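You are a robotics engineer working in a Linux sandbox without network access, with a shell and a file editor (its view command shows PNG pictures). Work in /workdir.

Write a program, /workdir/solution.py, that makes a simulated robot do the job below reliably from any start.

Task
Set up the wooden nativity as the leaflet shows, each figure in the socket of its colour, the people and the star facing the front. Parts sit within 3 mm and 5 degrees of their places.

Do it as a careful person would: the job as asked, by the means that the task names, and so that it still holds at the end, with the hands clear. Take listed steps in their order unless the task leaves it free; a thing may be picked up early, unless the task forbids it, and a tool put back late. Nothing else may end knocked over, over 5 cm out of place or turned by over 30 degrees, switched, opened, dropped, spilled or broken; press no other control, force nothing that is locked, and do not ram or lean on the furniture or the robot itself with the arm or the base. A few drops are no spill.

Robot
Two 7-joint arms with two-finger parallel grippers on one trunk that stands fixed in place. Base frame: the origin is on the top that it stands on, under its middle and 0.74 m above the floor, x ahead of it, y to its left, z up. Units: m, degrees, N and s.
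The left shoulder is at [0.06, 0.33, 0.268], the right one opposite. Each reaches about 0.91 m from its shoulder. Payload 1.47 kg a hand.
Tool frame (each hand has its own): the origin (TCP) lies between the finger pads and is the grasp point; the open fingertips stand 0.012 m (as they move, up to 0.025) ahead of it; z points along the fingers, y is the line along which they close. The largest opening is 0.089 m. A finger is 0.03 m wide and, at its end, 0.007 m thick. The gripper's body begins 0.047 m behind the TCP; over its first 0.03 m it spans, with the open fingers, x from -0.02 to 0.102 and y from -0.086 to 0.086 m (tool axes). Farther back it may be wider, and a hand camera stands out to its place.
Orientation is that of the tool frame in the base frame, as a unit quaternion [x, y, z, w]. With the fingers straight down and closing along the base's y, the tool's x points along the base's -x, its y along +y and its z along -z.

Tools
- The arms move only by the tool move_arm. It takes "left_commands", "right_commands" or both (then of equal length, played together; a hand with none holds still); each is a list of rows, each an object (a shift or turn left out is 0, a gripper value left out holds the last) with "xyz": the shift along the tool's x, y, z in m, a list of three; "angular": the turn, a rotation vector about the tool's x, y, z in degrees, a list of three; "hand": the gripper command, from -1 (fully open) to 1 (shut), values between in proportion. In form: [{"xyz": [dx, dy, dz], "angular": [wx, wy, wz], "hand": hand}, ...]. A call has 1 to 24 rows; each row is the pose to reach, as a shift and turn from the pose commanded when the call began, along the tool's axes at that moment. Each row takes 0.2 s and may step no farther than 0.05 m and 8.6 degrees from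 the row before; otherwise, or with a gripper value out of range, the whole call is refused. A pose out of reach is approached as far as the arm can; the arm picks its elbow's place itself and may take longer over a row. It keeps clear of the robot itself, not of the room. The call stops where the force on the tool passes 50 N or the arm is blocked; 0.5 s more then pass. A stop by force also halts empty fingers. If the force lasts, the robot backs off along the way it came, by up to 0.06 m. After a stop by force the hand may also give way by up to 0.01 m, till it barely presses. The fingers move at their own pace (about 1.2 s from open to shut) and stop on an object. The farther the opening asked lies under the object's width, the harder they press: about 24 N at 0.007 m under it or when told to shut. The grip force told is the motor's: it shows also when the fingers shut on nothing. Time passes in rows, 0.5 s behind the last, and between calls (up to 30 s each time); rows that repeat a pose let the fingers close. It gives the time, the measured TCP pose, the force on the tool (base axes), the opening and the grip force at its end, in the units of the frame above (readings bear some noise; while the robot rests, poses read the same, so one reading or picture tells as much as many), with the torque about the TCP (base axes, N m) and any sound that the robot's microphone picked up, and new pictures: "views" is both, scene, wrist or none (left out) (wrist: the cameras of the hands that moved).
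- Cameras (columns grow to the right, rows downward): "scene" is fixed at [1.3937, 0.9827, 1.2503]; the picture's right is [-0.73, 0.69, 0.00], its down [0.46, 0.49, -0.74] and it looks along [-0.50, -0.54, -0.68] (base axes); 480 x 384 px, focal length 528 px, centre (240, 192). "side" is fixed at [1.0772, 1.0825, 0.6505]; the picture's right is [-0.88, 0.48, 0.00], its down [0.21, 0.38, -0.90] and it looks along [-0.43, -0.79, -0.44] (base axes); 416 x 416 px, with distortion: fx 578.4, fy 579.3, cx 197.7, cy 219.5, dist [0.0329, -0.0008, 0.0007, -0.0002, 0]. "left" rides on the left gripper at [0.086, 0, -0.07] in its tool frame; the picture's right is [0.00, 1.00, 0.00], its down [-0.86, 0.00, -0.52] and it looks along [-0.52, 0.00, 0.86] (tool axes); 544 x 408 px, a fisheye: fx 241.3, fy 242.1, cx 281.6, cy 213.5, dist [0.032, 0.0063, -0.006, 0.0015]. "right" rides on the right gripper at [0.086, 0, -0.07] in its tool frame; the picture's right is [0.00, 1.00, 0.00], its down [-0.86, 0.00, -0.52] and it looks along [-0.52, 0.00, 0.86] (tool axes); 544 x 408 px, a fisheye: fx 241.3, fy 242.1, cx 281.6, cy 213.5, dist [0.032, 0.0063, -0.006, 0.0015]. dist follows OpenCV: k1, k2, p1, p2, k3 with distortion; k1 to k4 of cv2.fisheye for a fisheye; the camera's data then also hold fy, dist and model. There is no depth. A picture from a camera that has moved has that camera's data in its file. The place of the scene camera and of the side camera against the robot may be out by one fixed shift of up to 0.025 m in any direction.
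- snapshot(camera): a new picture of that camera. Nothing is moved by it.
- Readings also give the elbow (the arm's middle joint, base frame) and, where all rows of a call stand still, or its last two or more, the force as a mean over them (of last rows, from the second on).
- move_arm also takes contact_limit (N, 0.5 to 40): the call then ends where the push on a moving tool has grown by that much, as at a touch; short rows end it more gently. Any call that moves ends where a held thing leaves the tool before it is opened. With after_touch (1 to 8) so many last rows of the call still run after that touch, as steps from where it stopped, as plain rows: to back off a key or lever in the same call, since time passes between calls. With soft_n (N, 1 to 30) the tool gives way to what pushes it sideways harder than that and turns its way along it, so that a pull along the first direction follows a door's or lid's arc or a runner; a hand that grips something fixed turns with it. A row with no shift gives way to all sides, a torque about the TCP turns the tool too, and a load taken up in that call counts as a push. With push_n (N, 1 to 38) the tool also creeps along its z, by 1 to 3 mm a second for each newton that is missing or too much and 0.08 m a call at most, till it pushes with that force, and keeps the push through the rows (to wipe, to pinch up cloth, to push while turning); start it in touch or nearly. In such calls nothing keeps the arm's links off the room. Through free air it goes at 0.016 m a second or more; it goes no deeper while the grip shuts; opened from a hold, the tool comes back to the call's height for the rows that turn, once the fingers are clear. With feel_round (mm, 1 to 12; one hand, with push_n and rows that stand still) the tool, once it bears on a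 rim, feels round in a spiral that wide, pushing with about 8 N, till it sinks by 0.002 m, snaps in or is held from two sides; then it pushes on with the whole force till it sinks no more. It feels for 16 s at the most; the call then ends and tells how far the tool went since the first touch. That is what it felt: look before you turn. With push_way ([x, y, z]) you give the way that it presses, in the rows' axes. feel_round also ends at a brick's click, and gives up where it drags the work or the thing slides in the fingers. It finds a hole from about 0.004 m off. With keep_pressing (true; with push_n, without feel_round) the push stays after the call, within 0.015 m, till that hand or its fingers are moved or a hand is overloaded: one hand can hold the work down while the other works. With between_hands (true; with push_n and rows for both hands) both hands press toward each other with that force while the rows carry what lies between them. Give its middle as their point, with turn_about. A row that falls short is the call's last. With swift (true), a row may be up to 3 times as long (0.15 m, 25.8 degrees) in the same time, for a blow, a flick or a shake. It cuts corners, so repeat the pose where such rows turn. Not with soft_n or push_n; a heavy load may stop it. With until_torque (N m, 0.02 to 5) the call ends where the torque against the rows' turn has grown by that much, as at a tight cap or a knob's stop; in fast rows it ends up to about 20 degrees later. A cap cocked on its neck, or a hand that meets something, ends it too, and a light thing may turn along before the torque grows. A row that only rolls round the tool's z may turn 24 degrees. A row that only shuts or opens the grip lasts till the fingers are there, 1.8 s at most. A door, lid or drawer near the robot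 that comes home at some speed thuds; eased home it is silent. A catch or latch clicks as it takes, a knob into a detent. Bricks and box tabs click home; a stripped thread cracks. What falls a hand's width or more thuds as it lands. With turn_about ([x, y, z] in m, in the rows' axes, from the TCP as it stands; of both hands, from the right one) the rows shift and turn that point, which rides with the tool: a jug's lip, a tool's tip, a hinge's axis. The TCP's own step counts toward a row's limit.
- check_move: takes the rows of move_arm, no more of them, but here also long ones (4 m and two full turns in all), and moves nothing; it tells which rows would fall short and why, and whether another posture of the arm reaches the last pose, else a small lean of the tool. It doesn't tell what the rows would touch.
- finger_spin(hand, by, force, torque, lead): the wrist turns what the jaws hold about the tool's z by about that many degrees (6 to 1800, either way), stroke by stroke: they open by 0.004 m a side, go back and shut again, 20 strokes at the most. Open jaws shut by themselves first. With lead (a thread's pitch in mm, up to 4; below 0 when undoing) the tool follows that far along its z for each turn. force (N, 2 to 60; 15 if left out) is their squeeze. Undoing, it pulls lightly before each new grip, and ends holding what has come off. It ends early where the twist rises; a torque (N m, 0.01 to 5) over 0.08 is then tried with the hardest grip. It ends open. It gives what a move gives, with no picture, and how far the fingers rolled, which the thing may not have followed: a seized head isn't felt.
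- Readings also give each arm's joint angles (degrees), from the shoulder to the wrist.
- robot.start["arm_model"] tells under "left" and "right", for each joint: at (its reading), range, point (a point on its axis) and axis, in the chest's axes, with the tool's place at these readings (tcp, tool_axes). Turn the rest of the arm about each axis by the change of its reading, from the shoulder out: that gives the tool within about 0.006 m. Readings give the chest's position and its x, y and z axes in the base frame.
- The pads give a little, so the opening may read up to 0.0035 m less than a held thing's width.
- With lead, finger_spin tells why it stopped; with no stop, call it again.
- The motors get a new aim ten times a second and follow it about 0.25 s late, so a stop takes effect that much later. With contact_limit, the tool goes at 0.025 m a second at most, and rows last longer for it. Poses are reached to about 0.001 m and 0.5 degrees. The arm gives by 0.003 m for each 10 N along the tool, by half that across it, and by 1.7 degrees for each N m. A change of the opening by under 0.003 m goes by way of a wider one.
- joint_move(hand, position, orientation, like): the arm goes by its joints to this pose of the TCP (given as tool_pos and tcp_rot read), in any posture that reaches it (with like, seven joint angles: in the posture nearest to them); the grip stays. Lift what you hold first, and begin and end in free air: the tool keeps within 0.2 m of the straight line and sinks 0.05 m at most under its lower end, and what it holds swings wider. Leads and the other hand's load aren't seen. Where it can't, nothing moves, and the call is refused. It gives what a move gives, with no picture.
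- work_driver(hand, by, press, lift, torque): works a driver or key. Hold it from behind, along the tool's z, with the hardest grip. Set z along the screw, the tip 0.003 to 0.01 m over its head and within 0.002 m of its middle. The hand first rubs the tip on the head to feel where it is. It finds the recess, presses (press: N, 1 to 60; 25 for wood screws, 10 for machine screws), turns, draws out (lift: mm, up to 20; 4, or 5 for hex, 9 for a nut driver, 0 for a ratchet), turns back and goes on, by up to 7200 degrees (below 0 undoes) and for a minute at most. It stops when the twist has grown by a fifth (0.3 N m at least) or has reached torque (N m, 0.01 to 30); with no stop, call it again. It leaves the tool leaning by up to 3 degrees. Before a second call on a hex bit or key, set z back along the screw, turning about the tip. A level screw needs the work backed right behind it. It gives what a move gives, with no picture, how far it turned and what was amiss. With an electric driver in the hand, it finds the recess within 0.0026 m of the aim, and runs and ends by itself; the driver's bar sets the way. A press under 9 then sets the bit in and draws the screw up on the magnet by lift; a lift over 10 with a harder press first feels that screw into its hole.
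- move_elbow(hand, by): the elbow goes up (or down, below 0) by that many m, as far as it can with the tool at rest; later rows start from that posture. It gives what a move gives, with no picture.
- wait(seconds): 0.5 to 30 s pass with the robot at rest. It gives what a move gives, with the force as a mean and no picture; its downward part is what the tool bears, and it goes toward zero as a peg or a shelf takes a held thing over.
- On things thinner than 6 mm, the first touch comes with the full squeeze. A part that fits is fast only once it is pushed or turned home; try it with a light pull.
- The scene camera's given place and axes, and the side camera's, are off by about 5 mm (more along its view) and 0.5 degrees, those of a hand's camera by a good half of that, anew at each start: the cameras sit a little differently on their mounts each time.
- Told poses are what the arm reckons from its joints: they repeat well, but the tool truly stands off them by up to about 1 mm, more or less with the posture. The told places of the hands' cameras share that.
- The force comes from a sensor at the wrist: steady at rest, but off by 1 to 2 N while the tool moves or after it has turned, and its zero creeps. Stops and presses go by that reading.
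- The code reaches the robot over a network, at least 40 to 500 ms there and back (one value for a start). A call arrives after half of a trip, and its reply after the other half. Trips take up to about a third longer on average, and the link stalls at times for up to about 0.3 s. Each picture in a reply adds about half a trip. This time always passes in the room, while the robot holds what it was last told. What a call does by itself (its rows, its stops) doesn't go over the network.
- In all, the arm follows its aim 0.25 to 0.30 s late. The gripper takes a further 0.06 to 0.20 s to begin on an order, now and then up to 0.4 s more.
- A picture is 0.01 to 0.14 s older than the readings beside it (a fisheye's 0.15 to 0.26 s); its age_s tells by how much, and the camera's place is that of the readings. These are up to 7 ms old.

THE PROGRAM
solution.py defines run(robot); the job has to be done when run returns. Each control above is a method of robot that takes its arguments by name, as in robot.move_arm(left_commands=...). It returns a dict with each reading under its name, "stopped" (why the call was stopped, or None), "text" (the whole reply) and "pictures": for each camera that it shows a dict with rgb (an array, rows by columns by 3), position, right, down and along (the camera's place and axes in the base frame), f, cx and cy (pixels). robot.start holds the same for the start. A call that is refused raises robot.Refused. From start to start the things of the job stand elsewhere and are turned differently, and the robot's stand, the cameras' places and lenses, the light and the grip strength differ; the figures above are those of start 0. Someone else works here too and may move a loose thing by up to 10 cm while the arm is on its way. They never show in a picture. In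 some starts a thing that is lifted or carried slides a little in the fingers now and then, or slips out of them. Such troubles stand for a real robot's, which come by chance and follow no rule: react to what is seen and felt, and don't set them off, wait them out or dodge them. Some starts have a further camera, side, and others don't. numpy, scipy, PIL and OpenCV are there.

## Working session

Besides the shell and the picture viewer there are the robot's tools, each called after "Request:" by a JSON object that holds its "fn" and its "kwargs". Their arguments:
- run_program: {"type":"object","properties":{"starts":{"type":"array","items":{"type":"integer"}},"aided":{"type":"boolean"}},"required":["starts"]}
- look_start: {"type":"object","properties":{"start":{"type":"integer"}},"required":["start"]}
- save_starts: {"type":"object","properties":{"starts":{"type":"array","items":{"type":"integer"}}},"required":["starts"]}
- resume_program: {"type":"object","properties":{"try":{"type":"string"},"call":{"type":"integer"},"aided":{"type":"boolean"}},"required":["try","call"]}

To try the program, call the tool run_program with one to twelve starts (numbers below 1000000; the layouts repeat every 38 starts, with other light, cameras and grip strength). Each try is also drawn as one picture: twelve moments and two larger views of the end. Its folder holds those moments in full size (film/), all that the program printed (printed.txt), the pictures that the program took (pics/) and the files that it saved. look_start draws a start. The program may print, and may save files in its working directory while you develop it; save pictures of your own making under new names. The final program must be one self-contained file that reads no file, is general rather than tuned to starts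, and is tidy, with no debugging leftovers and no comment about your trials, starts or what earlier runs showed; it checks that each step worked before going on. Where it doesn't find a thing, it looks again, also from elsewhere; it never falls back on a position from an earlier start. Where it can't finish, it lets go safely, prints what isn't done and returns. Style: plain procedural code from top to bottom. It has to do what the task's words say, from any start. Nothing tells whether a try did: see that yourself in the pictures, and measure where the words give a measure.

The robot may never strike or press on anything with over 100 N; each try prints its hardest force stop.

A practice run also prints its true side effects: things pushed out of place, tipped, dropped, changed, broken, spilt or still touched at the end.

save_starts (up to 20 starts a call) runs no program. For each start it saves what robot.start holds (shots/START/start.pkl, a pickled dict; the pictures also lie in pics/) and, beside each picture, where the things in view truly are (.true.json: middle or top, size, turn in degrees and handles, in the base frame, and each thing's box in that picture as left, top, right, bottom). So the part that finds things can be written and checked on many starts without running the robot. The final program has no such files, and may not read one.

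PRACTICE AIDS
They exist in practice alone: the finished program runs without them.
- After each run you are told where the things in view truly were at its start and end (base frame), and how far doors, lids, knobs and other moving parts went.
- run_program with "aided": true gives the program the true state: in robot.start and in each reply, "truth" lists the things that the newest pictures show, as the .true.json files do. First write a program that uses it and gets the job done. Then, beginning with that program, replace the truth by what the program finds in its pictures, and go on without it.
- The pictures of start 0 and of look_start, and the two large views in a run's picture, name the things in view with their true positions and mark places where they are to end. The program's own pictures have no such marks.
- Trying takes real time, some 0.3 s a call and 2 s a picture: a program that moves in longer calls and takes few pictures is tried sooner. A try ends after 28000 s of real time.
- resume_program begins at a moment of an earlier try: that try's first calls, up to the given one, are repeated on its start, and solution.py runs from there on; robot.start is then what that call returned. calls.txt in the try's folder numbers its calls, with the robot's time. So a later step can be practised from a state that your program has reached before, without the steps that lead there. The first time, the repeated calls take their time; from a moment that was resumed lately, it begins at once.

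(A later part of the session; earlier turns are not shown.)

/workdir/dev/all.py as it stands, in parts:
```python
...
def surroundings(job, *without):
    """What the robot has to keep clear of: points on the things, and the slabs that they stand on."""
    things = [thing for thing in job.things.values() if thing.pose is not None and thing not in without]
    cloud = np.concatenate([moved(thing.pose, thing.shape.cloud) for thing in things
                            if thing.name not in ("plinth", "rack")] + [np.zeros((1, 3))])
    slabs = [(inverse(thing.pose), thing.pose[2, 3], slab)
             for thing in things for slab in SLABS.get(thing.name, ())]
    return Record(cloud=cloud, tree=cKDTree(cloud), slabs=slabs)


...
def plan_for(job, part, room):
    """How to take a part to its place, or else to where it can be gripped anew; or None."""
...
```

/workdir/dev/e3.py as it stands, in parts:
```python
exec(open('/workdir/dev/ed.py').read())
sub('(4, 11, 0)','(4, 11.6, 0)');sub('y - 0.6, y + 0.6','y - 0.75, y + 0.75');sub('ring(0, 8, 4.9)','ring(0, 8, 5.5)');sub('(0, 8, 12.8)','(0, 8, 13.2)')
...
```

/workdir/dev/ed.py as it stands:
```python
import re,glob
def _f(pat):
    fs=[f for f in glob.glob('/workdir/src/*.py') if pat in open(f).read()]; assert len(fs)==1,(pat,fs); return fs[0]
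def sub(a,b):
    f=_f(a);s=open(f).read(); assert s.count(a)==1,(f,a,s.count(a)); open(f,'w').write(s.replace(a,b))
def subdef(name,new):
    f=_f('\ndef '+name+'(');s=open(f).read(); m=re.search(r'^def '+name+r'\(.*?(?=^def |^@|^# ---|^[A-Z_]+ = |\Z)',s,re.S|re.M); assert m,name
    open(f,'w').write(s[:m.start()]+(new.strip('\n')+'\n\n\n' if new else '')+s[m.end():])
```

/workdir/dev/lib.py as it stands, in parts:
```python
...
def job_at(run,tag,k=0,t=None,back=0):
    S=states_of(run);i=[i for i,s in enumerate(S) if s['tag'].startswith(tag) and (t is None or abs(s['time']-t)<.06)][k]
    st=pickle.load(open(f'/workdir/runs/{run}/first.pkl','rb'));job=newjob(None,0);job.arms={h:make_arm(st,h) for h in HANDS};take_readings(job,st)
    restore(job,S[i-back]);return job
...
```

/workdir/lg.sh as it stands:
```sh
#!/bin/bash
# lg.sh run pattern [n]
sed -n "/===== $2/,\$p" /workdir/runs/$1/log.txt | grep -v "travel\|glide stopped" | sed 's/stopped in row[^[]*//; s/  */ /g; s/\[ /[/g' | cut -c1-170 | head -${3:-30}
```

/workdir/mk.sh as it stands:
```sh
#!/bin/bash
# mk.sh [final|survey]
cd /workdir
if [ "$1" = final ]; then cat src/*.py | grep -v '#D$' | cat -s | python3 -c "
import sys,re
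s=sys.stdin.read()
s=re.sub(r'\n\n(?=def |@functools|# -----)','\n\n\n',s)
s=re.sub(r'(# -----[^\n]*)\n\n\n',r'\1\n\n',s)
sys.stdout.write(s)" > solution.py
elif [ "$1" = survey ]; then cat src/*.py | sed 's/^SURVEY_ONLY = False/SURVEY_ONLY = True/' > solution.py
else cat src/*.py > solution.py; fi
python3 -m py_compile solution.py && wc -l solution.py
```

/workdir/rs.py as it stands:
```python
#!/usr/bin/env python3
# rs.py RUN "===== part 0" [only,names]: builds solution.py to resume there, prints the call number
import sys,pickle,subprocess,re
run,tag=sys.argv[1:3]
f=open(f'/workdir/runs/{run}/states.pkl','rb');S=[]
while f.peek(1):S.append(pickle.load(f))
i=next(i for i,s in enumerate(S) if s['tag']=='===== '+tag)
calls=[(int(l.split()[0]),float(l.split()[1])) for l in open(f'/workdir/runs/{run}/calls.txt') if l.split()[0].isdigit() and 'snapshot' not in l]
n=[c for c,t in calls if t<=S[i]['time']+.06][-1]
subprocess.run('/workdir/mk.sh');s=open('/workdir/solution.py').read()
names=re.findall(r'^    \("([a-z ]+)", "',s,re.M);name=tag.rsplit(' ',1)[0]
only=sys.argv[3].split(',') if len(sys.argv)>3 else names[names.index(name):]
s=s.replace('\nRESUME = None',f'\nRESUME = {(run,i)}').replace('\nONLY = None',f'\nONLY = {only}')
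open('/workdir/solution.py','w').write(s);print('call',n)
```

```bash
cd /workdir && cat src/60_look.py; cat dev/ly.py dev/lib.py
```

```text
# ---------------------------------------------------------------- looking

def look(job, arm):
    """A hand's view, once the arm has come fully to rest."""
    take_readings(job, job.robot.wait(seconds=0.5))
    if "truth" in job.robot.start:  #D
        reply = job.robot.snapshot(camera=arm.hand)  #D
        for load in [a.load for a in job.arms.values() if a.load]:  #D
            for t in reply["truth"]:  #D
                if "centre" in t and load.kind.split()[0] in t["name"] and np.linalg.norm(np.array(t["centre"]) * 1000 - moved(load.pose, load.shape.middle)) < 45:  #D
                    note(job, "  truth", (np.array(t["centre"]) * 1000 - moved(load.pose, load.shape.middle)), t.get("tilt"), tilt(load.pose), t["yaw"], heading(load.pose[:3, 0]))  #D
        return make_view(reply["pictures"][arm.hand], arm.mount, arm.opening, arm.gains)  #D
    picture = job.robot.snapshot(camera=arm.hand)["pictures"][arm.hand]
    return make_view(picture, arm.mount, arm.opening, arm.gains)


def look_from(job, arm, poses, wide=True):
    """Views from those of some poses that the arm can get to; wide takes the fingers out of the way."""
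    views = []
    for pose in poses:
        route = find_route(job, arm, [pose])
        if route:
            travel(job, arm, [pose], route)
            if wide and arm.opening < 80 and min(box_clearance(pose, hand_boxes(WIDEST), surroundings(job))) > 20:
                set_fingers(job, arm, WIDEST)
            views.append(look(job, arm))
    return views


def look_at(job, point, side, distance, best_lean=0, wide=True, blocked=lambda eye: 0):
    """A view of a point, with a free hand, from as near to this side of it as can be done.

    blocked gives, for a place of the camera, a cost for what is hidden from there.
    """
    options = []
    for swing, (lean, dip), farther in itertools.product(
            (0, -20, 20, -45, 45, -75, 75, -120, 120),
            ((0, 0), (-30, 0), (-20, 0), (-10, -4), (20, 6), (35, 6)), (0, 25, 60, 130)):
        tool = tool_pose(point, side + swing, lean)
        tool = tool @ shift(*-moved(CAMERA @ turn(x=-dip), (0, 0, distance + farther)))
        cost = abs(swing) / 15 + farther / 25 + abs(lean - best_lean) / 5 + blocked(moved(tool, CAMERA[:3, 3]))
        options += [(cost + effort(arm, tool) + 1.5 * arm.parked, arm, tool)
                    for arm in job.arms.values() if not arm.load]
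    room = surroundings(job)
    for cost, arm, tool in sorted(options, key=lambda option: option[0]):
        if (cost < np.inf and min(box_clearance(tool, hand_boxes(arm.opening), room)) > 14
                and best_posture(arm, [tool], room) is not None):
            make_way(job, arm)
            for view in look_from(job, arm, [tool], wide):
                return view
    raise RuntimeError("there is nowhere to look from")


def survey_views(job, arm):
    """Views of all of the table on one arm's side."""
    side = SIDE[arm.hand]
    return look_from(job, arm, [tool_pose((x, y * side, z), yaw * side) for x, y, z, yaw in (
        (570, 190, 200, -20), (600, 340, 180, 0), (540, 470, 200, 25), (430, 320, 200, 0), (380, 470, 200, 90))])


def add_thing(job, name, kind, level):
    job.things[name] = Record(name=name, kind=kind, shape=job.shapes[kind], level=level, pose=None)
    return job.things[name]


def update(job, thing, pose):
    """Note where a thing is now.  What stands on the plinth goes along, and the roof is first found on the rack."""
    if thing.kind == "roof" and pose is not None and job.things["rack"].pose is None:
        job.things["rack"].pose = shift(*pose[:2, 3]) @ turn(z=heading(pose[:3, 0]))
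    if thing.kind == "plinth" and thing.pose is not None:
        for part in job.parts:
            if part.pose is not None and on_plinth(job, part.pose) and not is_held(job, part):
                part.pose = pose @ inverse(thing.pose) @ part.pose
    thing.pose = pose


def is_held(job, thing):
    return any(arm.load is thing for arm in job.arms.values())


def on_plinth(job, pose):
    x, y, _ = moved(inverse(job.things["plinth"].pose), pose[:3, 3])
    return abs(x) < 160 and abs(y) < 95


def survey(job):
    """Find the plinth and the leaflet, set both cameras right on the plinth, and find the parts."""
    plinth, leaflet, _ = (add_thing(job, kind, kind, 0) for kind in ("plinth", "leaflet", "rack"))
    high = {hand: [] for hand in HANDS}
    for inward in (0, 70, -60):
        for hand, arm in job.arms.items():
            high[hand] += look_from(job, arm, [tool_pose((540, (300 - inward) * SIDE[hand], 260), 0), tool_pose(
                (510, (240 - inward) * SIDE[hand], 240), 35 * SIDE[hand], -18)])
            if plinth.pose is None and high[hand]:
                plinth.pose = search_plinth(high[hand][-2:])
        leaflet.pose = search_leaflet(leaflet.shape, high["left"], high["right"])
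        note(job, "leaflet", leaflet.pose is not None and (leaflet.pose[:3, 3], heading(leaflet.pose[:3, 0])), search_leaflet.info[0])  #D
        note(job, "search plinth", plinth.pose is not None and (plinth.pose[:3, 3], heading(plinth.pose[:3, 0])), search_plinth.info)  #D
        if plinth.pose is not None and leaflet.pose is not None:
            break
    else:
        raise RuntimeError("the plinth or the leaflet is not to be seen")

    views = []
    for hand in ("right", "left"):
        arm, side = job.arms[hand], SIDE[hand]
        make_way(job, arm)
        near = look_from(job, arm, [
            tool_pose(plinth.pose[:3, 3] + (x, y * side, z), yaw * side, lean) for x, y, z, yaw, lean in (
                (-10, 40, 200, 90, 10), (30, 60, 130, 45, -20), (10, 0, 170, 0, 0), (0, -10, 150, -90, 0))])
        if calibrate(arm, plinth, high[hand][:2] + near, in_the_way(job, plinth)) < 2:
            raise RuntimeError("the plinth is not to be seen well")
        note(job, "mount", hand, arm.rest[2], np.array(arm.rest[1]), abs(arm.rest[0]).max(1))  #D
        views += [make_view(high[hand][0].picture, arm.mount, arm.opening, arm.gains)] + survey_views(job, arm)

    doubtful = []
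    if SURVEY_ONLY: return  #D
    for part in sorted(job.parts, key=lambda part: FIND_ORDER.index(part.kind)):
        found = search(job, part, views)
        update(job, part, found and found.pose)
        if not found or found.support < 0.56:
            doubtful.append((part, around(part.pose, 90) if found and found.support > 0.48 else TABLE))
    for part, area in doubtful:
        found = search(job, part, views, area, fallen=True)
        update(job, part, found and found.pose)


def see_plinth(job, view, trust_plinth=False):
    """Make the plinth and this view of it agree, by correcting either the plinth's pose or the view's."""
    plinth = job.things["plinth"]
    level = shift(*plinth.pose[:2, 3]) @ turn(z=heading(plinth.pose[:3, 0]))
    found = fit(plinth.shape, level, [view], (2, 2, 0.8, 0.25, 0.25, 1), in_the_way(job, plinth),
                reaches=(8, 4, 2))
    note(job, "  plinth", found.change, found.support, round(found.count))  #D
    if found.count < 45:
        return
    if found.support < 0.3:
        job.plinth_in_doubt = True
        raise RuntimeError("the plinth is no longer where it was")
    if trust_plinth:
        view.pose = plinth.pose @ inverse(found.pose) @ view.pose
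    else:
        update(job, plinth, found.pose)


def find_plinth_again(job):
    """Look for the plinth round where it was, by the sockets that still show."""
    plinth = job.things["plinth"]
    for side in (0, -50, 50):
        view = look_at(job, plinth.pose[:3, 3], heading(-plinth.pose[:3, 1]) + side, 300)
        former = plinth.pose
        for pose in (former, search_plinth([view], least=0)):
            update(job, plinth, pose)
            found = fit(plinth.shape, pose, [view], (3, 3, 0, 0, 0, 2), in_the_way(job, plinth), reaches=(8, 4, 3))
            update(job, plinth, found.pose if found.support > 0.5 else former)
            if found.support > 0.5:
                job.plinth_in_doubt = False
                return
    raise RuntimeError("the plinth is not to be seen")


def around(pose, distance):
    return pose[0, 3] - distance, pose[0, 3] + distance, pose[1, 3] - distance, pose[1, 3] + distance


def places(job, part):
    """The poses in which a part is where the leaflet shows it."""
    plinth = job.things["plinth"].pose
    under = [job.things[name].pose[:3, 3] - moved(plinth, job.things[name].place) for name in part.under]
    place = shift(*np.mean(under or [np.zeros(3)], axis=0)[:2]) @ plinth @ shift(*part.place)
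    return [place @ turn(z=yaw) for yaw in range(0, 360, LOOKS_THE_SAME_AFTER.get(part.kind, 360))]


def off_its_place(job, part):
    """How far a part is from its place, and how far it is turned against it."""
    distance, angle = min((gap(part.pose, place) for place in places(job, part)), key=lambda off: off[1])
    return distance, tilt(part.pose) if part.kind == "post" else angle


def see_again(job, part, view):
    """Fit a part where it is believed to be; sure tells that it is there, and not raised or tilted."""
    found = refit(job, part, part.pose, [view], seated=off_its_place(job, part)[0] < 3)
    starts = [shift(z=height) @ part.pose for height in (6, 12)]
    starts += [shift(z=5) @ part.pose @ turn(*lean) for lean in ring(0, 0, min(12, 500 / part.shape.radius), 4)]
    askew = [fit(part.shape, start, [view], (1, 1, 3, 4, 4, 2), in_the_way(job, part)) for start in starts]
    rival = max([other.support for other in askew if sum(gap(other.pose, part.pose)) > 5], default=0)
    found.there = found.support > 0.42 and found.count > 30
    found.sure = found.there and found.support > max(0.45, rival + (0.04 if part.in_doubt else -0.12))
    note(job, "  see", part.name, found.pose[:3, 3] - part.pose[:3, 3], turn_between(part.pose, found.pose), "sup", found.support, round(found.count), "plain", found.plain, "rival", rival)  #D
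    if found.plain < 3 or part.kind == "post":
        found.pose[:3, :3] = part.pose[:3, :3]
    return found


def hunt(job, part):
    """Find a part, standing or fallen, from several sides: first round where it was, then anywhere."""
    for _ in range(3):
        views, found = [], None
        if part.pose is not None:
            middle, swing = moved(part.pose, part.shape.middle), job.random.uniform(-20, 20)
            for side in (-100, 0, 100):
                views.append(look_at(job, middle, side + swing, 150 + part.shape.radius, -20))
                if on_plinth(job, part.pose):
                    see_plinth(job, views[-1], trust_plinth=len(views) > 1)
            found = search(job, part, views, around(part.pose, 130 + part.shape.radius), fallen=True)
            if found and gap(found.pose, part.pose, part.shape.middle)[0] < 60:
                return update(job, part, found.pose)
        for arm in job.arms.values():
            if not found:
                make_way(job, arm)
                views += survey_views(job, arm)
                found = search(job, part, views, fallen=True)
        if not found:
            break
        part.pose = found.pose
    raise RuntimeError("it is not to be seen")


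def locate(job, part):
    """Look closely at a part, till it is sure where it is and, if any side shows it, which way it faces."""
    views, swings, hunted = [], iter((120, -120, 60, -60, 180, 30)), part.pose is None or is_fallen(part.pose)
    plainest = 0
    if hunted:
        hunt(job, part)
    while len(views) < 6 and not is_fallen(part.pose):
        middle = moved(part.pose, part.shape.middle)
        front = heading(-part.pose[:3, 1]) if part.kind in MARKED or on_plinth(job, part.pose) else 0
        if any(faces(view, middle, front) for view in views):
            front += next(swings)
        lean = -30 if part.kind in PEOPLE + ("manger", "baby", "star") else 0
        views.append(look_at(job, middle, front, max(140, 2 * part.shape.radius), lean, wide=False))
        if on_plinth(job, part.pose):
            see_plinth(job, views[-1])
        found = see_again(job, part, views[-1])
        if found.sure or (found.there and hunted):
            part.pose = found.pose if found.plain > plainest else taken_to(part.pose, found.pose)
            plainest = max(plainest, found.plain)
            if plainest > (12 if part.kind in PEOPLE else 3):
                break
        elif not hunted:
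            hunt(job, part)
            views, hunted, plainest = [], True, 0


def faces(view, point, side):
    return unit((view.pose[:3, 3] - point) * (1, 1, 0)) @ bearing(side) > 0.9


exec(open('/workdir/dev/lib.py').read())
# ly.py N part... : how often a plan exists for a part that lies where it may have dropped
def lying_pose(job,part,rng):
    room=surroundings(job,part);a,b=part.pose[:3,3],places(job,part)[0][:3,3]
    for _ in range(2000):
        s=np.clip(rng.uniform(-.4,1.4),0,1);c=a+s*(b-a)+rng.normal(0,22,3)
        k=part.kind
        if k in PEOPLE+('post',): R=turn(x=90)@turn(z=rng.uniform(0,360) if k!='angel' else rng.choice([180,rng.uniform(-40,40)]))
        elif k in('manger','baby'): R=[turn(x=90),turn(x=-90),turn(y=90),turn(y=-90),turn(x=180),turn(y=90)][rng.integers(6)]
        else: R=turn(x=rng.choice([90,-90]))
        T=turn(z=rng.uniform(0,360))@R@shift(*-part.shape.middle);T=shift(c[0],c[1])@T
        cl=moved(T,part.shape.cloud);g=ground(room,cl,rim=0)
        if g.max()!=ground(room,c,rim=0): continue
        T=shift(z=max(g.max(),8*(s<.3)*(c[1]>0))-cl[:,2].min())@T
        if room.tree.query(moved(T,part.shape.cloud))[0].min()>3.5: return T
if __name__=='__main__':
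  runs=['027_start176','027_start178','028_start184','028_start183','027_start208']
  for name in sys.argv[2:]:
    out=[]
    for i in range(int(sys.argv[1])):
        job=job_at(runs[i%5],f'===== {name} 0');part=job.things[name];part.mishaps=1;part.pose=lying_pose(job,part,np.random.default_rng(i));t=time.time()
        try: p=plan_for(job,part,surroundings(job,part)) or plan_to_make_room(job,part);p.arm;r='B' if getattr(p,'part',part) is not part else 'F' if p.final else 'S' if tilt(p.goal)<5 else 'L'
        except AttributeError: r=f'-{i}'+('p' if on_plinth(job,part.pose) else 't')
        out.append(r+(f'({time.time()-t:.0f}s)' if time.time()-t>10 else ''))
    print(name,*out,flush=True)
import os;os.environ["OPENBLAS_NUM_THREADS"]="1"
import glob,json,pickle,time,sys
from PIL import Image
exec(compile(''.join(open(f).read() for f in sorted(glob.glob('/workdir/src/*.py'))),'/workdir/dev/all.py','exec'))
open('/workdir/dev/all.py','w').write(''.join(open(f).read() for f in sorted(glob.glob('/workdir/src/*.py'))))
np.set_printoptions(precision=2,suppress=True,linewidth=200)
def loadpic(f):
    c=json.load(open(f));c['rgb']=np.array(Image.open(f[:-4]+'png').convert('RGB'));return c
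def V(run,h):
    d=pickle.load(open('/workdir/dev/cal.pkl','rb'))[run[4:],h]
    return [make_view(loadpic(f),shift(*d[:3])@turn(*d[3:]),88.8) for f in sorted(glob.glob(f'/workdir/runs/{run}/pics/*_{h}.json'))[1:]]
def overlay(view,shape,pose,edges=None,size=380,others=(),dots=True):
    px=project(view,moved(pose,shape.cloud));px=np.clip(px,0,[544,408]);c=(px.min(0)+px.max(0))/2;r=(px.max(0)-px.min(0)).max()/2+7;s=size/2/r
    M=np.array([[-s,0,size/2+s*c[0]],[0,-s,size/2+s*c[1]]])
    im=cv2.warpAffine((view.rgb**.75*255).astype('u1'),M,(size,size),flags=cv2.INTER_CUBIC)
    if edges is None: edges=expected_edges(view,shape,pose,others);edges.trust=np.ones(len(edges.points))
    if dots:
      for p,t,w in zip(project(view,moved(pose,edges.points)),edges.trust,edges.weights):
        q=M@[*p,1];cv2.circle(im,(int(round(q[0])),int(round(q[1]))),1,((0,255,0) if w==1 else (0,255,255)) if t>.5 else (255,0,255),-1)
    return im
def sheet(ims,n=5,name='/workdir/pics/a.png'):
    h=max(i.shape[0] for i in ims);w=max(i.shape[1] for i in ims)
    ims=[np.pad(i,((0,h-i.shape[0]),(0,w-i.shape[1]),(0,0))) for i in ims];ims+=[ims[0]*0]*(-len(ims)%n)
    Image.fromarray(np.vstack([np.hstack(ims[i:i+n]) for i in range(0,len(ims),n)])).save(name)
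def P(x,y,z,yaw): return shift(x,y,z)@turn(z=yaw)
def desc(T): return f"({T[0,3]:.1f},{T[1,3]:.1f},{T[2,3]:.1f}) yaw {heading(T[:3,0]):.1f} tilt {tilt(T):.1f}"
survey0=survey
def survey(s,run='007'):
    d=glob.glob(f'/workdir/runs/{run}_start{s}')[0];log,truth=pickle.load(open(d+'/log.pkl','rb'))
    fs=[f for f in sorted(glob.glob(d+'/pics/*.png')) if '/000_' not in f]
    for (h,p,o,q),f in zip(log,fs): p['rgb']=np.array(Image.open(f).convert('RGB'))
    return log,truth
NAMES={'nativity plinth':'plinth','painted back wall':'wall','little fence':'fence','stable post':'post','straw roof':'roof','flowered gable':'gable','gilt star':'star'}
def true_poses(truth):
    out=[]
    for t in truth:
        k=NAMES.get(t['name'],t['name'].replace(' figure',''));T=P(t['centre'][0]*1000,t['centre'][1]*1000,t['foot_top_z'][0]*1000,t['yaw'])
        if k=='llama':T=T@shift(-1.5)
        if k=='angel':T=T@shift(0,-.7)
        if not any(k==a and gap(T,b)[0]<5 for a,b in out): out.append((k,T))
    return out
def runpics(run):
    fs=[f for f in sorted(glob.glob(f'/workdir/runs/{run}/pics/*.json')) if '/000_' not in f]
    return [(int(os.path.basename(f).split('_')[0]),'left' if 'left' in os.path.basename(f) else 'right',f) for f in fs]
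def newjob(run=None,start=0):
    st=pickle.load(open(f'/workdir/shots/{start%38}/start.pkl','rb'))
    job=Record(robot=None,arms={h:make_arm(st,h) for h in HANDS},things={},parts=[],vacated=[],plinth_in_doubt=False,shapes=SH(),random=np.random.default_rng(0));take_readings(job,st)
    for name,kind,place,depth,under in STEPS:
        p=add_thing(job,name,kind,28 if kind=='roof' else 8);p.place,p.depth,p.under,p.mishaps,p.in_doubt=place,depth,under,0,False;job.parts.append(p)
    for n in('plinth','leaflet','rack'):add_thing(job,n,n,0)
    if run:
        poses,m=pickle.load(open(f'/workdir/runs/{run}/survey.pkl','rb'))
        for n,T in poses.items(): job.things[n].pose=T
        for h in HANDS: job.arms[h].mount=m[h]
    return job
SH=functools.cache(all_shapes)
def layout(s):
    job=newjob('008_start0',s);tr=[]
    for f in glob.glob(f'/workdir/shots/{s}/pics/*.true.json'):
        d=json.load(open(f));tr+=d if isinstance(d,list) else d['things']
    tp=dict(true_poses([t for t in tr if 'centre' in t and 'foot_top_z' in t]))
    if 'roof' not in tp: return
    job.things['plinth'].pose=tp['plinth'];roof=job.things['roof'];roof.pose=tp['roof'];job.things['rack'].pose=shift(z=-28)@tp['roof']
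    yaw=heading(tp['plinth'][:3,0]);half=95 if abs(yaw-90)<45 else 160
    job.things['leaflet'].pose=P(min(tp['plinth'][0,3]-half-40,330),tp['plinth'][1,3],0,90)
    for k in('gable','star'): job.things[k].pose=tp.get(k)
    for p in job.parts[:11]: p.pose=places(job,p)[0]
    for p in job.parts[14:]: p.pose=tp.get(p.kind)
    return job,roof,yaw
def pic_at(run,t):
    ts=[float(l.split()[1]) for l in open(f'/workdir/runs/{run}/calls.txt') if l.split()[0].isdigit() and 'snapshot' in l]
    ps=sorted(runpics(run));ts=ts[-len(ps):]
    return ps[int(np.argmin(abs(np.array(ts)-t)))]
def view_at(run,t,opening=30):
    c,h,f=pic_at(run,t);m=pickle.load(open(f'/workdir/runs/{run}/survey.pkl','rb'))[1][h]
    return make_view(loadpic(f),m,opening)
def raw(view,box=None,z=1):
    im=(view.rgb**.75*255).astype('u1')[::-1,::-1]
    if box: im=im[box[1]:box[3],box[0]:box[2]]
    return cv2.resize(im,None,fx=z,fy=z,interpolation=cv2.INTER_CUBIC)
def job_at(run,tag,k=0,t=None,back=0):
    S=states_of(run);i=[i for i,s in enumerate(S) if s['tag'].startswith(tag) and (t is None or abs(s['time']-t)<.06)][k]
    st=pickle.load(open(f'/workdir/runs/{run}/first.pkl','rb'));job=newjob(None,0);job.arms={h:make_arm(st,h) for h in HANDS};take_readings(job,st)
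    restore(job,S[i-back]);return job
def views_at(run,job,t=None):
    t=job.time if t is None else t
    c,h,f=pic_at(run,t+.2);return make_view(loadpic(f),job.arms[h].mount,job.arms[h].opening,job.arms[h].gains)
def note(job,*w):
    if VERB: print(*[round(x,2) if isinstance(x,float) else x for x in w])
VERB=0
def truth_of(s):
    tr=[]
    for f in glob.glob(f'/workdir/shots/{s%38}/pics/*.true.json'):
        d=json.load(open(f));tr+=d if isinstance(d,list) else d['things']
    out={}
    for k,T in true_poses([t for t in tr if 'centre' in t and 'foot_top_z' in t]): out.setdefault(k,[]).append(T)
    return out
def svload(run):
    poses,vs,res=pickle.load(open(f'/workdir/dev/sv_{run}.pkl','rb'));job=newjob(None,0)
    for n,T in poses.items(): job.things[n].pose=T
    views=[]
    for i,(p,T,g) in enumerate(vs):
        v=make_view(p,np.eye(4),88.8,g[i<6]);v.pose=T;views.append(v)
    return job,views,res
```

```bash
cd /workdir && python3 - <<'E'
exec(open('/workdir/dev/ed.py').read())
sub('''    things = [thing for thing in job.things.values() if thing.pose is not None and thing not in without]
''','''    things = [thing for thing in job.things.values()
              if thing.pose is not None and not any(thing is other for other in without)]
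''')
E
cat > dev/pl.py <<'E'
exec(open('/workdir/dev/lib.py').read())
for run in sys.argv[2:]:
    L=open(f'/workdir/runs/{run}/log.txt').read().split('\n')
    for name in sys.argv[1].split(','):
        i=next(i for i,l in enumerate(L) if f'===== {name} 0' in l);l=next(l for l in L[i:] if '  plan' in l)
        job=job_at(run,'plan',t=float(l.split()[0]));part=job.things[name];t=time.time()
        p=plan_for(job,part,surroundings(job,part))
        print(run,name,' '.join(l.split()[2:])[:60],'||',p.arm.hand,p.final,p.grip.width,p.grip.pose[:3,3],p.grip.pose[:3,2],round(time.time()-t,1))
E
timeout 550 python3 dev/pl.py roof,wall 027_start176 027_start178 028_start184 028_start183 027_start208 028_start186 028_start187
```

```text
027_start176 roof right final 6 [-106.68 0. 3. ] [1. 0. 0.] [-0. -1. -0.] 2 17 || right True 6 [-106.68    0.      3.  ] [1. 0. 0.] 0.5
027_start176 wall right final 8 [ 0. 0. 92.78] [ 0. -0. -1.] [1. 0. 0.] 2 2.00 || right True 8 [ 0.    0.   92.78] [ 0. -0. -1.] 0.1
027_start178 roof right VIA0 6 [-106.68 0. 3. ] [1. 0. 0.] [-0. -1. -0.] 304 3 || right False 6 [-106.68    0.      3.  ] [1. 0. 0.] 2.4
027_start178 wall right final 8 [ 0. 0. 92.78] [ 0. -0. -1.] [1. 0. 0.] 2 2.62 || right True 8 [ 0.    0.   92.78] [ 0. -0. -1.] 0.1
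028_start184 roof right final 6 [-106.68 0. 3. ] [1. 0. 0.] [-0. -1. -0.] 310  || right True 6 [-106.68    0.      3.  ] [1. 0. 0.] 5.7
028_start184 wall right final 8 [ 0. 0. 92.78] [ 0. -0. -1.] [1. 0. 0.] 2 1.98 || right True 8 [ 0.    0.   92.78] [ 0. -0. -1.] 0.1
028_start183 roof right VIA0 6 [-110.02 -6.75 3. ] [ 0.97 -0.26 0. ] [-0.26 -0 || right False 6 [-110.02   -6.75    3.  ] [ 0.97 -0.26  0.  ] 4.3
028_start183 wall right final 8 [ 0. 0. 92.78] [ 0. -0. -1.] [1. 0. 0.] 2 2.66 || right True 8 [ 0.    0.   92.78] [ 0. -0. -1.] 0.1
027_start208 roof right final 6 [-106.68 0. 3. ] [1. 0. 0.] [-0. -1. -0.] 2 17 || right True 6 [-106.68    0.      3.  ] [1. 0. 0.] 0.2
027_start208 wall right final 8 [ 0. 0. 92.78] [ 0. -0. -1.] [1. 0. 0.] 2 2.02 || right True 8 [ 0.    0.   92.78] [ 0. -0. -1.] 0.1
028_start186 roof right final 6 [-107.84 43.39 3. ] [ 0.97 -0.26 0. ] [-0.26 - || right True 6 [-107.84   43.39    3.  ] [ 0.97 -0.26  0.  ] 3.1
028_start186 wall right final 8 [ 0. 0. 92.78] [ 0. -0. -1.] [1. 0. 0.] 2 2.47 || right True 8 [ 0.    0.   92.78] [ 0. -0. -1.] 0.1
028_start187 roof right final 6 [-110.08 -13.98 3. ] [ 0.97 -0.26 0. ] [-0.26  || right True 6 [-110.08  -13.98    3.  ] [ 0.97 -0.26  0.  ] 2.2
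028_start187 wall right final 8 [ 0. 0. 92.78] [ 0. -0. -1.] [1. 0. 0.] 2 1.97 || right True 8 [ 0.    0.   92.78] [ 0. -0. -1.] 0.1
```

```bash
cd /workdir && ./lg.sh 028_start185 "wall 0" 22; ./rs.py 028_start185 "wall 1" wall
```

```text
 386.9 ===== wall 0
 388.7 off wall 322.52 1.51
 388.7 plan right final 8 [0. 0. 92.78] [0. -0. -1.] [1. 0. 0.] 2 2.1256924 [0. 0.]
 397.2 see wall [0.01 -1.05 -0. ] [0. 0. -0.24] sup 0.71 215 plain inf rival 0.69
 403.8 shut 8.0 -0.01 0.38 [0.3 0. 0. ]
 406.9 lifted 0.0 [-0.2 0.1 -0.2]
 408.0 TROUBLE wall stopped (right hand): the held thing left the tool; the commanded pose is now the measured one
 408.0 ===== wall 1
 413.0 see wall [3.97 -0.83 -0. ] [-0. -0. -0.17] sup 0.16 531 plain inf rival 0.18
 428.0 free [439.59 -258.17 28.7 ] 168.93 0.56 2458.21 | standing 0.26 641.32
 428.0 search wall [439.59 -258.17 28.7 ] 91.31 168.93 sup 0.56 287.35 col 0.54 plain inf
 453.0 free [307.5 -146.51 141.45] 107.68 0.57 1821.24 | standing 0.25 671.42
 453.0 search wall [307.5 -146.51 141.45] 157.28 107.68 sup 0.57 212.65 col 0.21 plain inf
 473.1 free [190.22 93.76 191.62] 77.88 0.33 -180.79 | standing 0.22 252.05
 473.1 search wall [190.22 93.76 191.62] -69.98 77.88 sup 0.33 287.45 col -0.12 plain inf
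 494.5 free [206.67 -124.66 155.21] 155.68 0.3 710.77 | standing 0.32 327.02
 494.5 search wall [206.67 -124.66 155.21] 99.32 155.68 sup 0.3 243.35 col 0.26 plain inf
 519.6 free [462.05 -560.57 3.55] 98.43 0.4 4215.17 | standing 0.33 418.32
 519.6 search wall [462.05 -560.57 3.55] -0.97 98.43 sup 0.4 694.65 col 0.38 plain inf
 519.6 TROUBLE wall it is not to be seen
 519.6 ===== wall 2
 539.8 free [438.69 -257.73 21.86] 151.92 0.56 2277.62 | standing 0.41 497.48
2151 solution.py
call 236
```

Request:
{"fn": "resume_program", "kwargs": {"try": "028_start185", "call": 236}}

```text
start 185: the program ran to its end; ended at 529 s after 67 calls; force stops 0; side effects: none; picture: runs/029_start185/film.png
truly, at the start (base frame, m): nativity plinth middle [0.513, 0.065, 0.01], turned 90.0 degrees; painted back wall middle [0.442, -0.257, 0.057], turned 91.0 degrees; little fence middle [0.494, -0.306, 0.036], turned 91.0 degrees; stable post middle [0.469, -0.367, 0.066], turned 91.0 degrees; little fence middle [0.491, -0.206, 0.036], turned 91.0 degrees; stable post middle [0.464, -0.147, 0.066], turned 91.0 degrees; straw roof middle [0.629, -0.253, 0.031], turned 91.0 degrees; flowered gable middle [0.354, -0.225, 0.027], turned 84.0 degrees; gilt star middle [0.54, -0.155, 0.03], turned 91.0 degrees; mother figure middle [0.513, 0.37, 0.042], turned 90.0 degrees; father figure middle [0.453, 0.445, 0.042], turned 90.0 degrees; angel figure middle [0.452, 0.295, 0.042], turned 90.0 degrees; red king figure middle [0.508, 0.431, 0.042], turned -158.0 degrees; green king figure middle [0.453, 0.37, 0.042], turned 90.0 degrees; purple king figure middle [0.513, 0.295, 0.042], turned 90.0 degrees; llama figure middle [0.573, 0.447, 0.044], turned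 90.0 degrees
truly, at the end (base frame, m): nativity plinth middle [0.514, 0.066, 0.01], turned 90.0 degrees; painted back wall middle [0.436, 0.066, 0.057], turned 90.0 degrees; little fence middle [0.494, -0.306, 0.036], turned 91.0 degrees; stable post middle [0.469, -0.367, 0.066], turned 91.0 degrees; little fence middle [0.491, -0.206, 0.036], turned 91.0 degrees; stable post middle [0.464, -0.147, 0.066], turned 91.0 degrees; straw roof middle [0.629, -0.253, 0.031], turned 91.0 degrees; flowered gable middle [0.354, -0.225, 0.027], turned 84.0 degrees; gilt star middle [0.54, -0.155, 0.03], turned 91.0 degrees; mother figure middle [0.474, 0.025, 0.042], turned 91.0 degrees; father figure middle [0.474, 0.107, 0.042], turned 91.0 degrees; angel figure middle [0.452, 0.295, 0.042], turned 90.0 degrees; red king figure middle [0.508, 0.431, 0.042], turned -158.0 degrees; green king figure middle [0.453, 0.37, 0.042], turned 90.0 degrees; purple king figure middle [0.513, 0.295, 0.042], turned 90.0 degrees; llama figure middle [0.573, 0.447, 0.044], turned 90.0 degrees
wall: it is no longer where it was
The nativity is set up.
```

```bash
cd /workdir && ./lg.sh 029_start185 "wall 0" 62
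```

```text
 408.0 ===== wall 0
 409.3 off wall 323.85 0.94
 409.3 plan right final 8 [0. 0. 92.78] [0. -0. -1.] [1. 0. 0.] 2 2.1281142 [0. 0.]
 413.0 see wall [-0. 0.87 -0. ] [-0. 0. 0.45] sup 0.43 216 plain inf rival 0.51
 413.0 TROUBLE wall it is no longer where it was
 413.0 ===== wall 1
 417.5 see wall [4.49 -0.13 -0. ] [0. -0. 0.3] sup 0.17 520 plain inf rival 0.19
 432.4 free [446.69 -256.87 18.11] 66.51 0.68 35615.15 | standing 0.2 3307.94
 432.4 search wall [446.69 -256.87 18.11] 91.27 66.51 sup 0.68 1668.3 col 1.69 plain inf
 432.4 off wall 322.02 66.53
 432.4 plan right final 8 [-88.66 0. 100.19] [0.87 -0. -0.5 ] [0.5 0. 0.87] 16 15.945367 [0. 2.14]
 448.8 see wall [-0.68 -1.2 -0.51] [-0.82 0.36 -0.41] sup 0.72 571 plain inf rival 0.37
 455.7 shut 14.0 0.17 -0.35 [-1.1 0.1 2.8]
 461.0 lifted 8.0 [0. 0.3 -0.8]
 464.0 refused right [-50.7 -22. -1. 152.7 62. 98.3 154.5] [20. -10. -0. 135. 73. 58. -115.]
 474.5 plinth [-1.3 -1.11 -0.37 -0.01 0.06 0.12] 0.84 246
 474.5 held [0.1 -0.87 -0.04 0. -0.08 0.01] 0.82 156 | slid [0.08 -0.87 -1.56] [0. 0.29 0.01] 0.83 1
 484.6 plinth [1.67 1.26 -0.14 0.08 0. -0.16] 0.82 463
 484.6 held [2.8 -0.48 0.3 -0.04 0.8 0.01] 0.64 780 | slid [3.25 -0.44 0.59] [-0.01 1.32 -0.03] 0.65 2
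 488.8 plinth [0.04 0.15 -0.25 -0.04 0.05 0.02] 0.85 255
 488.8 held [0.11 -0.52 -0. 0. -0.05 0.02] 0.8 153 | slid [0.21 -0.5 -1.91] [0. 1.47 0.02] 0.84 1
 492.3 insert 0 [-0.75 -0.27 9.73] [0.3 0.05 0.14] [0. -0.8 -0.5]
 495.9 wiggled [-0.57 -0.1 9.06] [0.52 -0.03 0.28] [-0.9 -3.6 2.6]
 500.2 wiggled [-0.89 -0.98 0.68] [-0.06 -0.17 0.2 ] [-0.8 -0.7 2.4]
 504.9 ===== wall 2
 513.1 plinth [1.31 2.33 0.24 0.05 0.11 -0.04] 0.79 514
 513.1 see wall [0.54 -0.47 -0.97] [-0. -1.01 -0.07] sup 0.57 495 plain inf rival 0.37
 513.1 off wall 1.21 1.02
 519.8 plinth [0.34 -0.84 -0.45 -0.06 -0.18 -0.04] 0.85 397
 526.3 plinth [0.51 0.95 -0.27 0.03 -0. 0.01] 0.84 406
 526.3 last look ox 0.62/219 donkey 0.60/228 left fen 0.64/100 right fe 0.36/5 left pos 0.00/0 right po 0.79/166 roof 0.45/104 gable 0.72/243 star 0.70/123 llama 0.72/45 
```

```bash
cd /workdir && ./rs.py 028_start180 "father 1" "father,green king"
```

```text
2151 solution.py
call 166
```

Request:
{"fn": "resume_program", "kwargs": {"try": "028_start180", "call": 166}}

```text
start 180: the program ran to its end; ended at 639 s after 212 calls; force stops 0; side effects: none; picture: runs/030_start180/film.png
truly, at the start (base frame, m): nativity plinth middle [0.513, -0.035, 0.01], turned 90.0 degrees; painted back wall middle [0.431, -0.355, 0.057], turned 90.0 degrees; little fence middle [0.481, -0.405, 0.036], turned 90.0 degrees; stable post middle [0.455, -0.465, 0.066], turned 90.0 degrees; little fence middle [0.481, -0.305, 0.036], turned 90.0 degrees; stable post middle [0.455, -0.245, 0.066], turned 90.0 degrees; straw roof middle [0.618, -0.355, 0.031], turned 90.0 degrees; flowered gable middle [0.473, -0.566, 0.027], turned 138.0 degrees; gilt star middle [0.531, -0.255, 0.03], turned 90.0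 degrees; mother figure middle [0.513, 0.27, 0.042], turned 90.0 degrees; father figure middle [0.471, 0.342, 0.042], turned -161.0 degrees; angel figure middle [0.452, 0.195, 0.042], turned 90.0 degrees; red king figure middle [0.528, 0.329, 0.042], turned 74.0 degrees; green king figure middle [0.453, 0.27, 0.042], turned 90.0 degrees; purple king figure middle [0.513, 0.195, 0.042], turned 90.0 degrees; llama figure middle [0.573, 0.347, 0.044], turned 90.0 degrees
truly, at the end (base frame, m): nativity plinth middle [0.513, -0.035, 0.01], turned 90.0 degrees; painted back wall middle [0.431, -0.355, 0.057], turned 90.0 degrees; little fence middle [0.481, -0.405, 0.036], turned 90.0 degrees; stable post middle [0.455, -0.465, 0.066], turned 90.0 degrees; little fence middle [0.481, -0.305, 0.036], turned 90.0 degrees; stable post middle [0.455, -0.245, 0.066], turned 90.0 degrees; straw roof middle [0.618, -0.355, 0.031], turned 90.0 degrees; flowered gable middle [0.473, -0.566, 0.027], turned 138.0 degrees; gilt star middle [0.531, -0.255, 0.03], turned 90.0 degrees; mother figure middle [0.473, -0.076, 0.042], turned 91.0 degrees; father figure middle [0.473, 0.006, 0.042], turned 90.0 degrees; angel figure middle [0.452, 0.195, 0.042], turned 90.0 degrees; red king figure middle [0.528, 0.329, 0.042], turned 74.0 degrees; green king figure middle [0.569, 0.05, 0.042], turned 85.0 degrees; purple king figure middle [0.513, 0.195, 0.042], turned 90.0 degrees; llama figure middle [0.573, 0.346, 0.044], turned 90.0 degrees
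The nativity is set up.
```

```bash
cd /workdir && ./lg.sh 030_start180 "father 0" 120 | grep -v "plinth \[\| held"
```

```text
 261.1 ===== father 0
 266.9 see father [3.68 -0.98 -0. ] [0.21 -0.46 129.11] sup 0.08 124 plain 0.89 rival 0.08
 280.9 free [483.44 194.01 122.11] 36.09 0.14 -875.69 | standing 0.38 82.09
 280.9 search father [483.44 194.01 122.11] -40.17 36.09 sup 0.14 162.2 col -0.12 plain 18.25
 300.1 free [481.45 281.5 20.56] 93.44 0.7 6335.17 | standing 0.26 286.96
 300.1 search father [481.45 281.5 20.56] 130.33 93.44 sup 0.7 504.15 col 2.02 plain 0.06
 320.7 free [481.21 281.35 20.35] 92.41 0.73 5819.13 | standing 0.73 5873.06
 320.7 search father [481.21 281.34 20.37] -38.12 92.42 sup 0.73 354.15 col 2.07 plain 0.1
 320.7 off father 276.78 125.25
 320.7 plan left VIA90 24.2 [5.67 21.16 -4.5 ] [-0.26 -0.97 -0. ] [0. 0. -1.] 174 24.52648 [1.57 0. 0. 0. ]
 347.2 see father [-0.38 0.39 0.82] [-87.81 -119.1 -7.79] sup 0.77 124 plain 1.92 rival 0.74
 347.2 neighbour green king 0.25 145.3
 347.2 search green king [444.19 274.08 8. ] 107.71 0.0 sup 0.68 131.05 col 0.41 plain 13.18
 353.6 shut 23.6 0.34 0.31 [-0.2 -0.1 0.2]
 356.2 lifted 23.6 [-0.1 0. 0. ]
 388.4 insert 0 [0.58 0.37 -0.65] [0.06 0.01 -0.25] [0.2 -0.3 1.6]
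 391.6 ===== father 1
 404.2 free [569.5 46.49 32.38] 92.35 0.77 14105.6 | standing 0.77 14092.71
 404.2 search father [569.5 46.5 32.4] -89.19 92.37 sup 0.77 530.9 col 2.25 plain 1.45
 404.2 off father 108.22 177.33
 404.2 plan left VIA0 24.2 [-0. 16.88 41.24] [0. -0.5 -0.87] [0. 0.87 -0.5 ] 31 12.741001 [0. 0.]
 420.2 see father [-0.05 0.21 0.12] [-62.33 -1.38 -2.42] sup 0.8 150 plain 1.36 rival 0.51
 426.6 shut 23.2 0.29 0.09 [-0.2 -0.1 -0.2]
 429.2 lifted 23.2 [0. -0.1 -0.5]
 454.6 insert 0 [0.54 -0. 0.78] [0.02 0.05 -0.2 ] [0. -0.3 0.8]
 457.6 ===== father 2
 465.2 see father [0.78 -0.36 -0. ] [0. 0. -14.97] sup 0.82 229 plain 35.12 rival 0.79
 465.2 off father 77.18 149.94
 465.2 plan right final 24.2 [-0. 0. 42.91] [0. -0. -1.] [0.87 0.5 0. ] 6 4.5880013 [0. 1.63]
 477.5 see father [-0.76 -0.36 -0. ] [0.06 -0.13 -110.77] sup 0.72 167 plain 0.14 rival 0.46
 483.3 shut 23.2 0.14 -0.73 [0.2 -0.2 0.2]
 485.9 lifted 23.2 [0. 0. -0.2]
 499.7 insert 0 [0.15 -0.24 0.31] [-0.39 -0.11 0.41] [-0.1 0.1 0.3]
 502.7 ===== father 3
 508.9 see father [-0.86 1.02 -0.29] [0.08 0.04 -0.04] sup 0.8 202 plain 45.8 rival 0.43
 508.9 off father 1.36 0.1
 508.9 ===== green king 0
 517.3 see green king [-0.1 -0.43 0. ] [0. -0. -1.78] sup 0.75 241 plain 42.63 rival 0.46
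 517.3 off green king 255.61 15.9
 517.3 plan left final 24.2 [-0. -0. 42.91] [0. 0. -1.] [-1. 0. 0.] 2 1.5673642 [0. 0.]
 525.3 see green king [0.58 1.2 0. ] [-0. -0. 38.98] sup 0.71 173 plain 1.07 rival 0.49
 531.3 shut 23.9 -0.42 -0.39 [0.1 0. 0. ]
 533.9 lifted 23.9 [-0.1 0. -0.3]
 548.0 insert 0 [-0.02 0.22 -0.33] [-0.08 0.02 0.05] [0.4 1.2 0.7]
 551.2 ===== green king 1
 557.5 see green king [0.15 0.02 1.1 ] [0.02 -0.04 3.02] sup 0.8 201 plain 24.36 rival 0.51
 557.5 off green king 1.11 3.02
 557.5 plan left final 24.2 [-0. -0. 42.91] [0. 0. -1.] [-1. 0. 0.] 2 1.4332037 [0. 0.]
 564.8 see green king [-0.55 -0.89 0.46] [0.12 0.14 38.3 ] sup 0.63 150 plain 1.59 rival 0.47
 570.8 shut 23.9 0.07 0.76 [0.4 0.1 0.4]
 573.5 lifted 23.9 [-0.1 0.1 -0.4]
 582.3 insert 0 [0.81 -0.1 15.21] [-0.02 0.07 0.15] [0.1 -0.2 0.4]
 585.8 wiggled [-0.15 -0.36 14.62] [-0.1 -0.01 0.15] [0.4 -0.5 3.5]
 590.0 wiggled [-1.27 -0.17 13.22] [-0.26 -0.01 0.15] [-0.1 -1.8 3.6]
 613.2 insert 1 [-0.52 0.1 0.75] [-0.1 0.25 -0.34] [-0.7 0.4 2.2]
 616.4 ===== green king 2
 622.6 see green king [0.67 0.16 1.41] [-0.19 0.24 -0.44] sup 0.77 200 plain 12.11 rival 0.5
 622.6 off green king 1.57 0.53
 636.5 last look ox 0.74/120 donkey 0.63/34 left fen 0.63/111 right fe 0.00/0 left pos 0.78/165 right po 0.00/0 roof 0.62/104 gable 0.61/59 star 0.69/127 llama 0.72/35 an
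```

```bash
cd /workdir && cat tr.py; ls runs/028_start183; ls runs | tr '\n' ' '; cat runs/028_start183/printed.txt | head
```

```text
import json,glob,pickle,sys
def truth(s):
    out={}
    for f in sorted(glob.glob(f'shots/{s}/pics/*.true.json')):
        j=json.load(open(f))
        for t in j['things']:
            out[(t['name'],tuple(t.get('centre',t.get('top',[]))))]=t
    return list(out.values())
if __name__=='__main__':
  for s in map(int,sys.argv[1:]):
    d=pickle.load(open(f'shots/{s}/start.pkl','rb'))
    print('---',s,d['left_tool_pos'],d['right_tool_pos'],d['chest position'])
    for t in sorted(truth(s),key=lambda t:t['name']): print({k:v for k,v in t.items() if k!='box'}.values())
calls.txt
film
film.png
first.pkl
log.txt
pics
printed.txt
solution.py
states.pkl
survey.pkl
003_start0 004_start0 005_start0 005_start38 006_start0 007_start1 007_start16 007_start2 007_start20 007_start3 007_start4 007_start5 007_start8 008_start0 008_start1 008_start10 008_start2 008_start20 008_start26 008_start3 008_start7 009_start0 009_start1 009_start20 009_start7 010_start7 011_start7 012_start0 012_start7 013_start0 013_start1 013_start2 013_start20 013_start3 013_start4 014_start1 015_start39 015_start43 015_start44 015_start46 015_start47 015_start48 015_start49 015_start50 015_start51 015_start52 015_start53 015_start54 016_start114 016_start115 016_start116 016_start117 016_start118 016_start119 016_start120 016_start121 016_start122 016_start123 017_start55 017_start59 017_start67 017_start68 017_start82 017_start90 018_start0 019_start59 020_start46 020_start59 020_start67 020_start68 021_start46 022_start46 023_start159 023_start161 023_start162 023_start163 023_start164 023_start165 024_start159 024_start162 025_start167 025_start170 025_start171 025_start174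 025_start175 025_start201 026_start174 027_start176 027_start177 027_start178 027_start179 027_start208 027_start212 028_start180 028_start183 028_start184 028_start185 028_start186 028_start187 028_start188 028_start189 029_start185 030_start180 manger: the fingers did not get hold of it
The nativity is set up.
```

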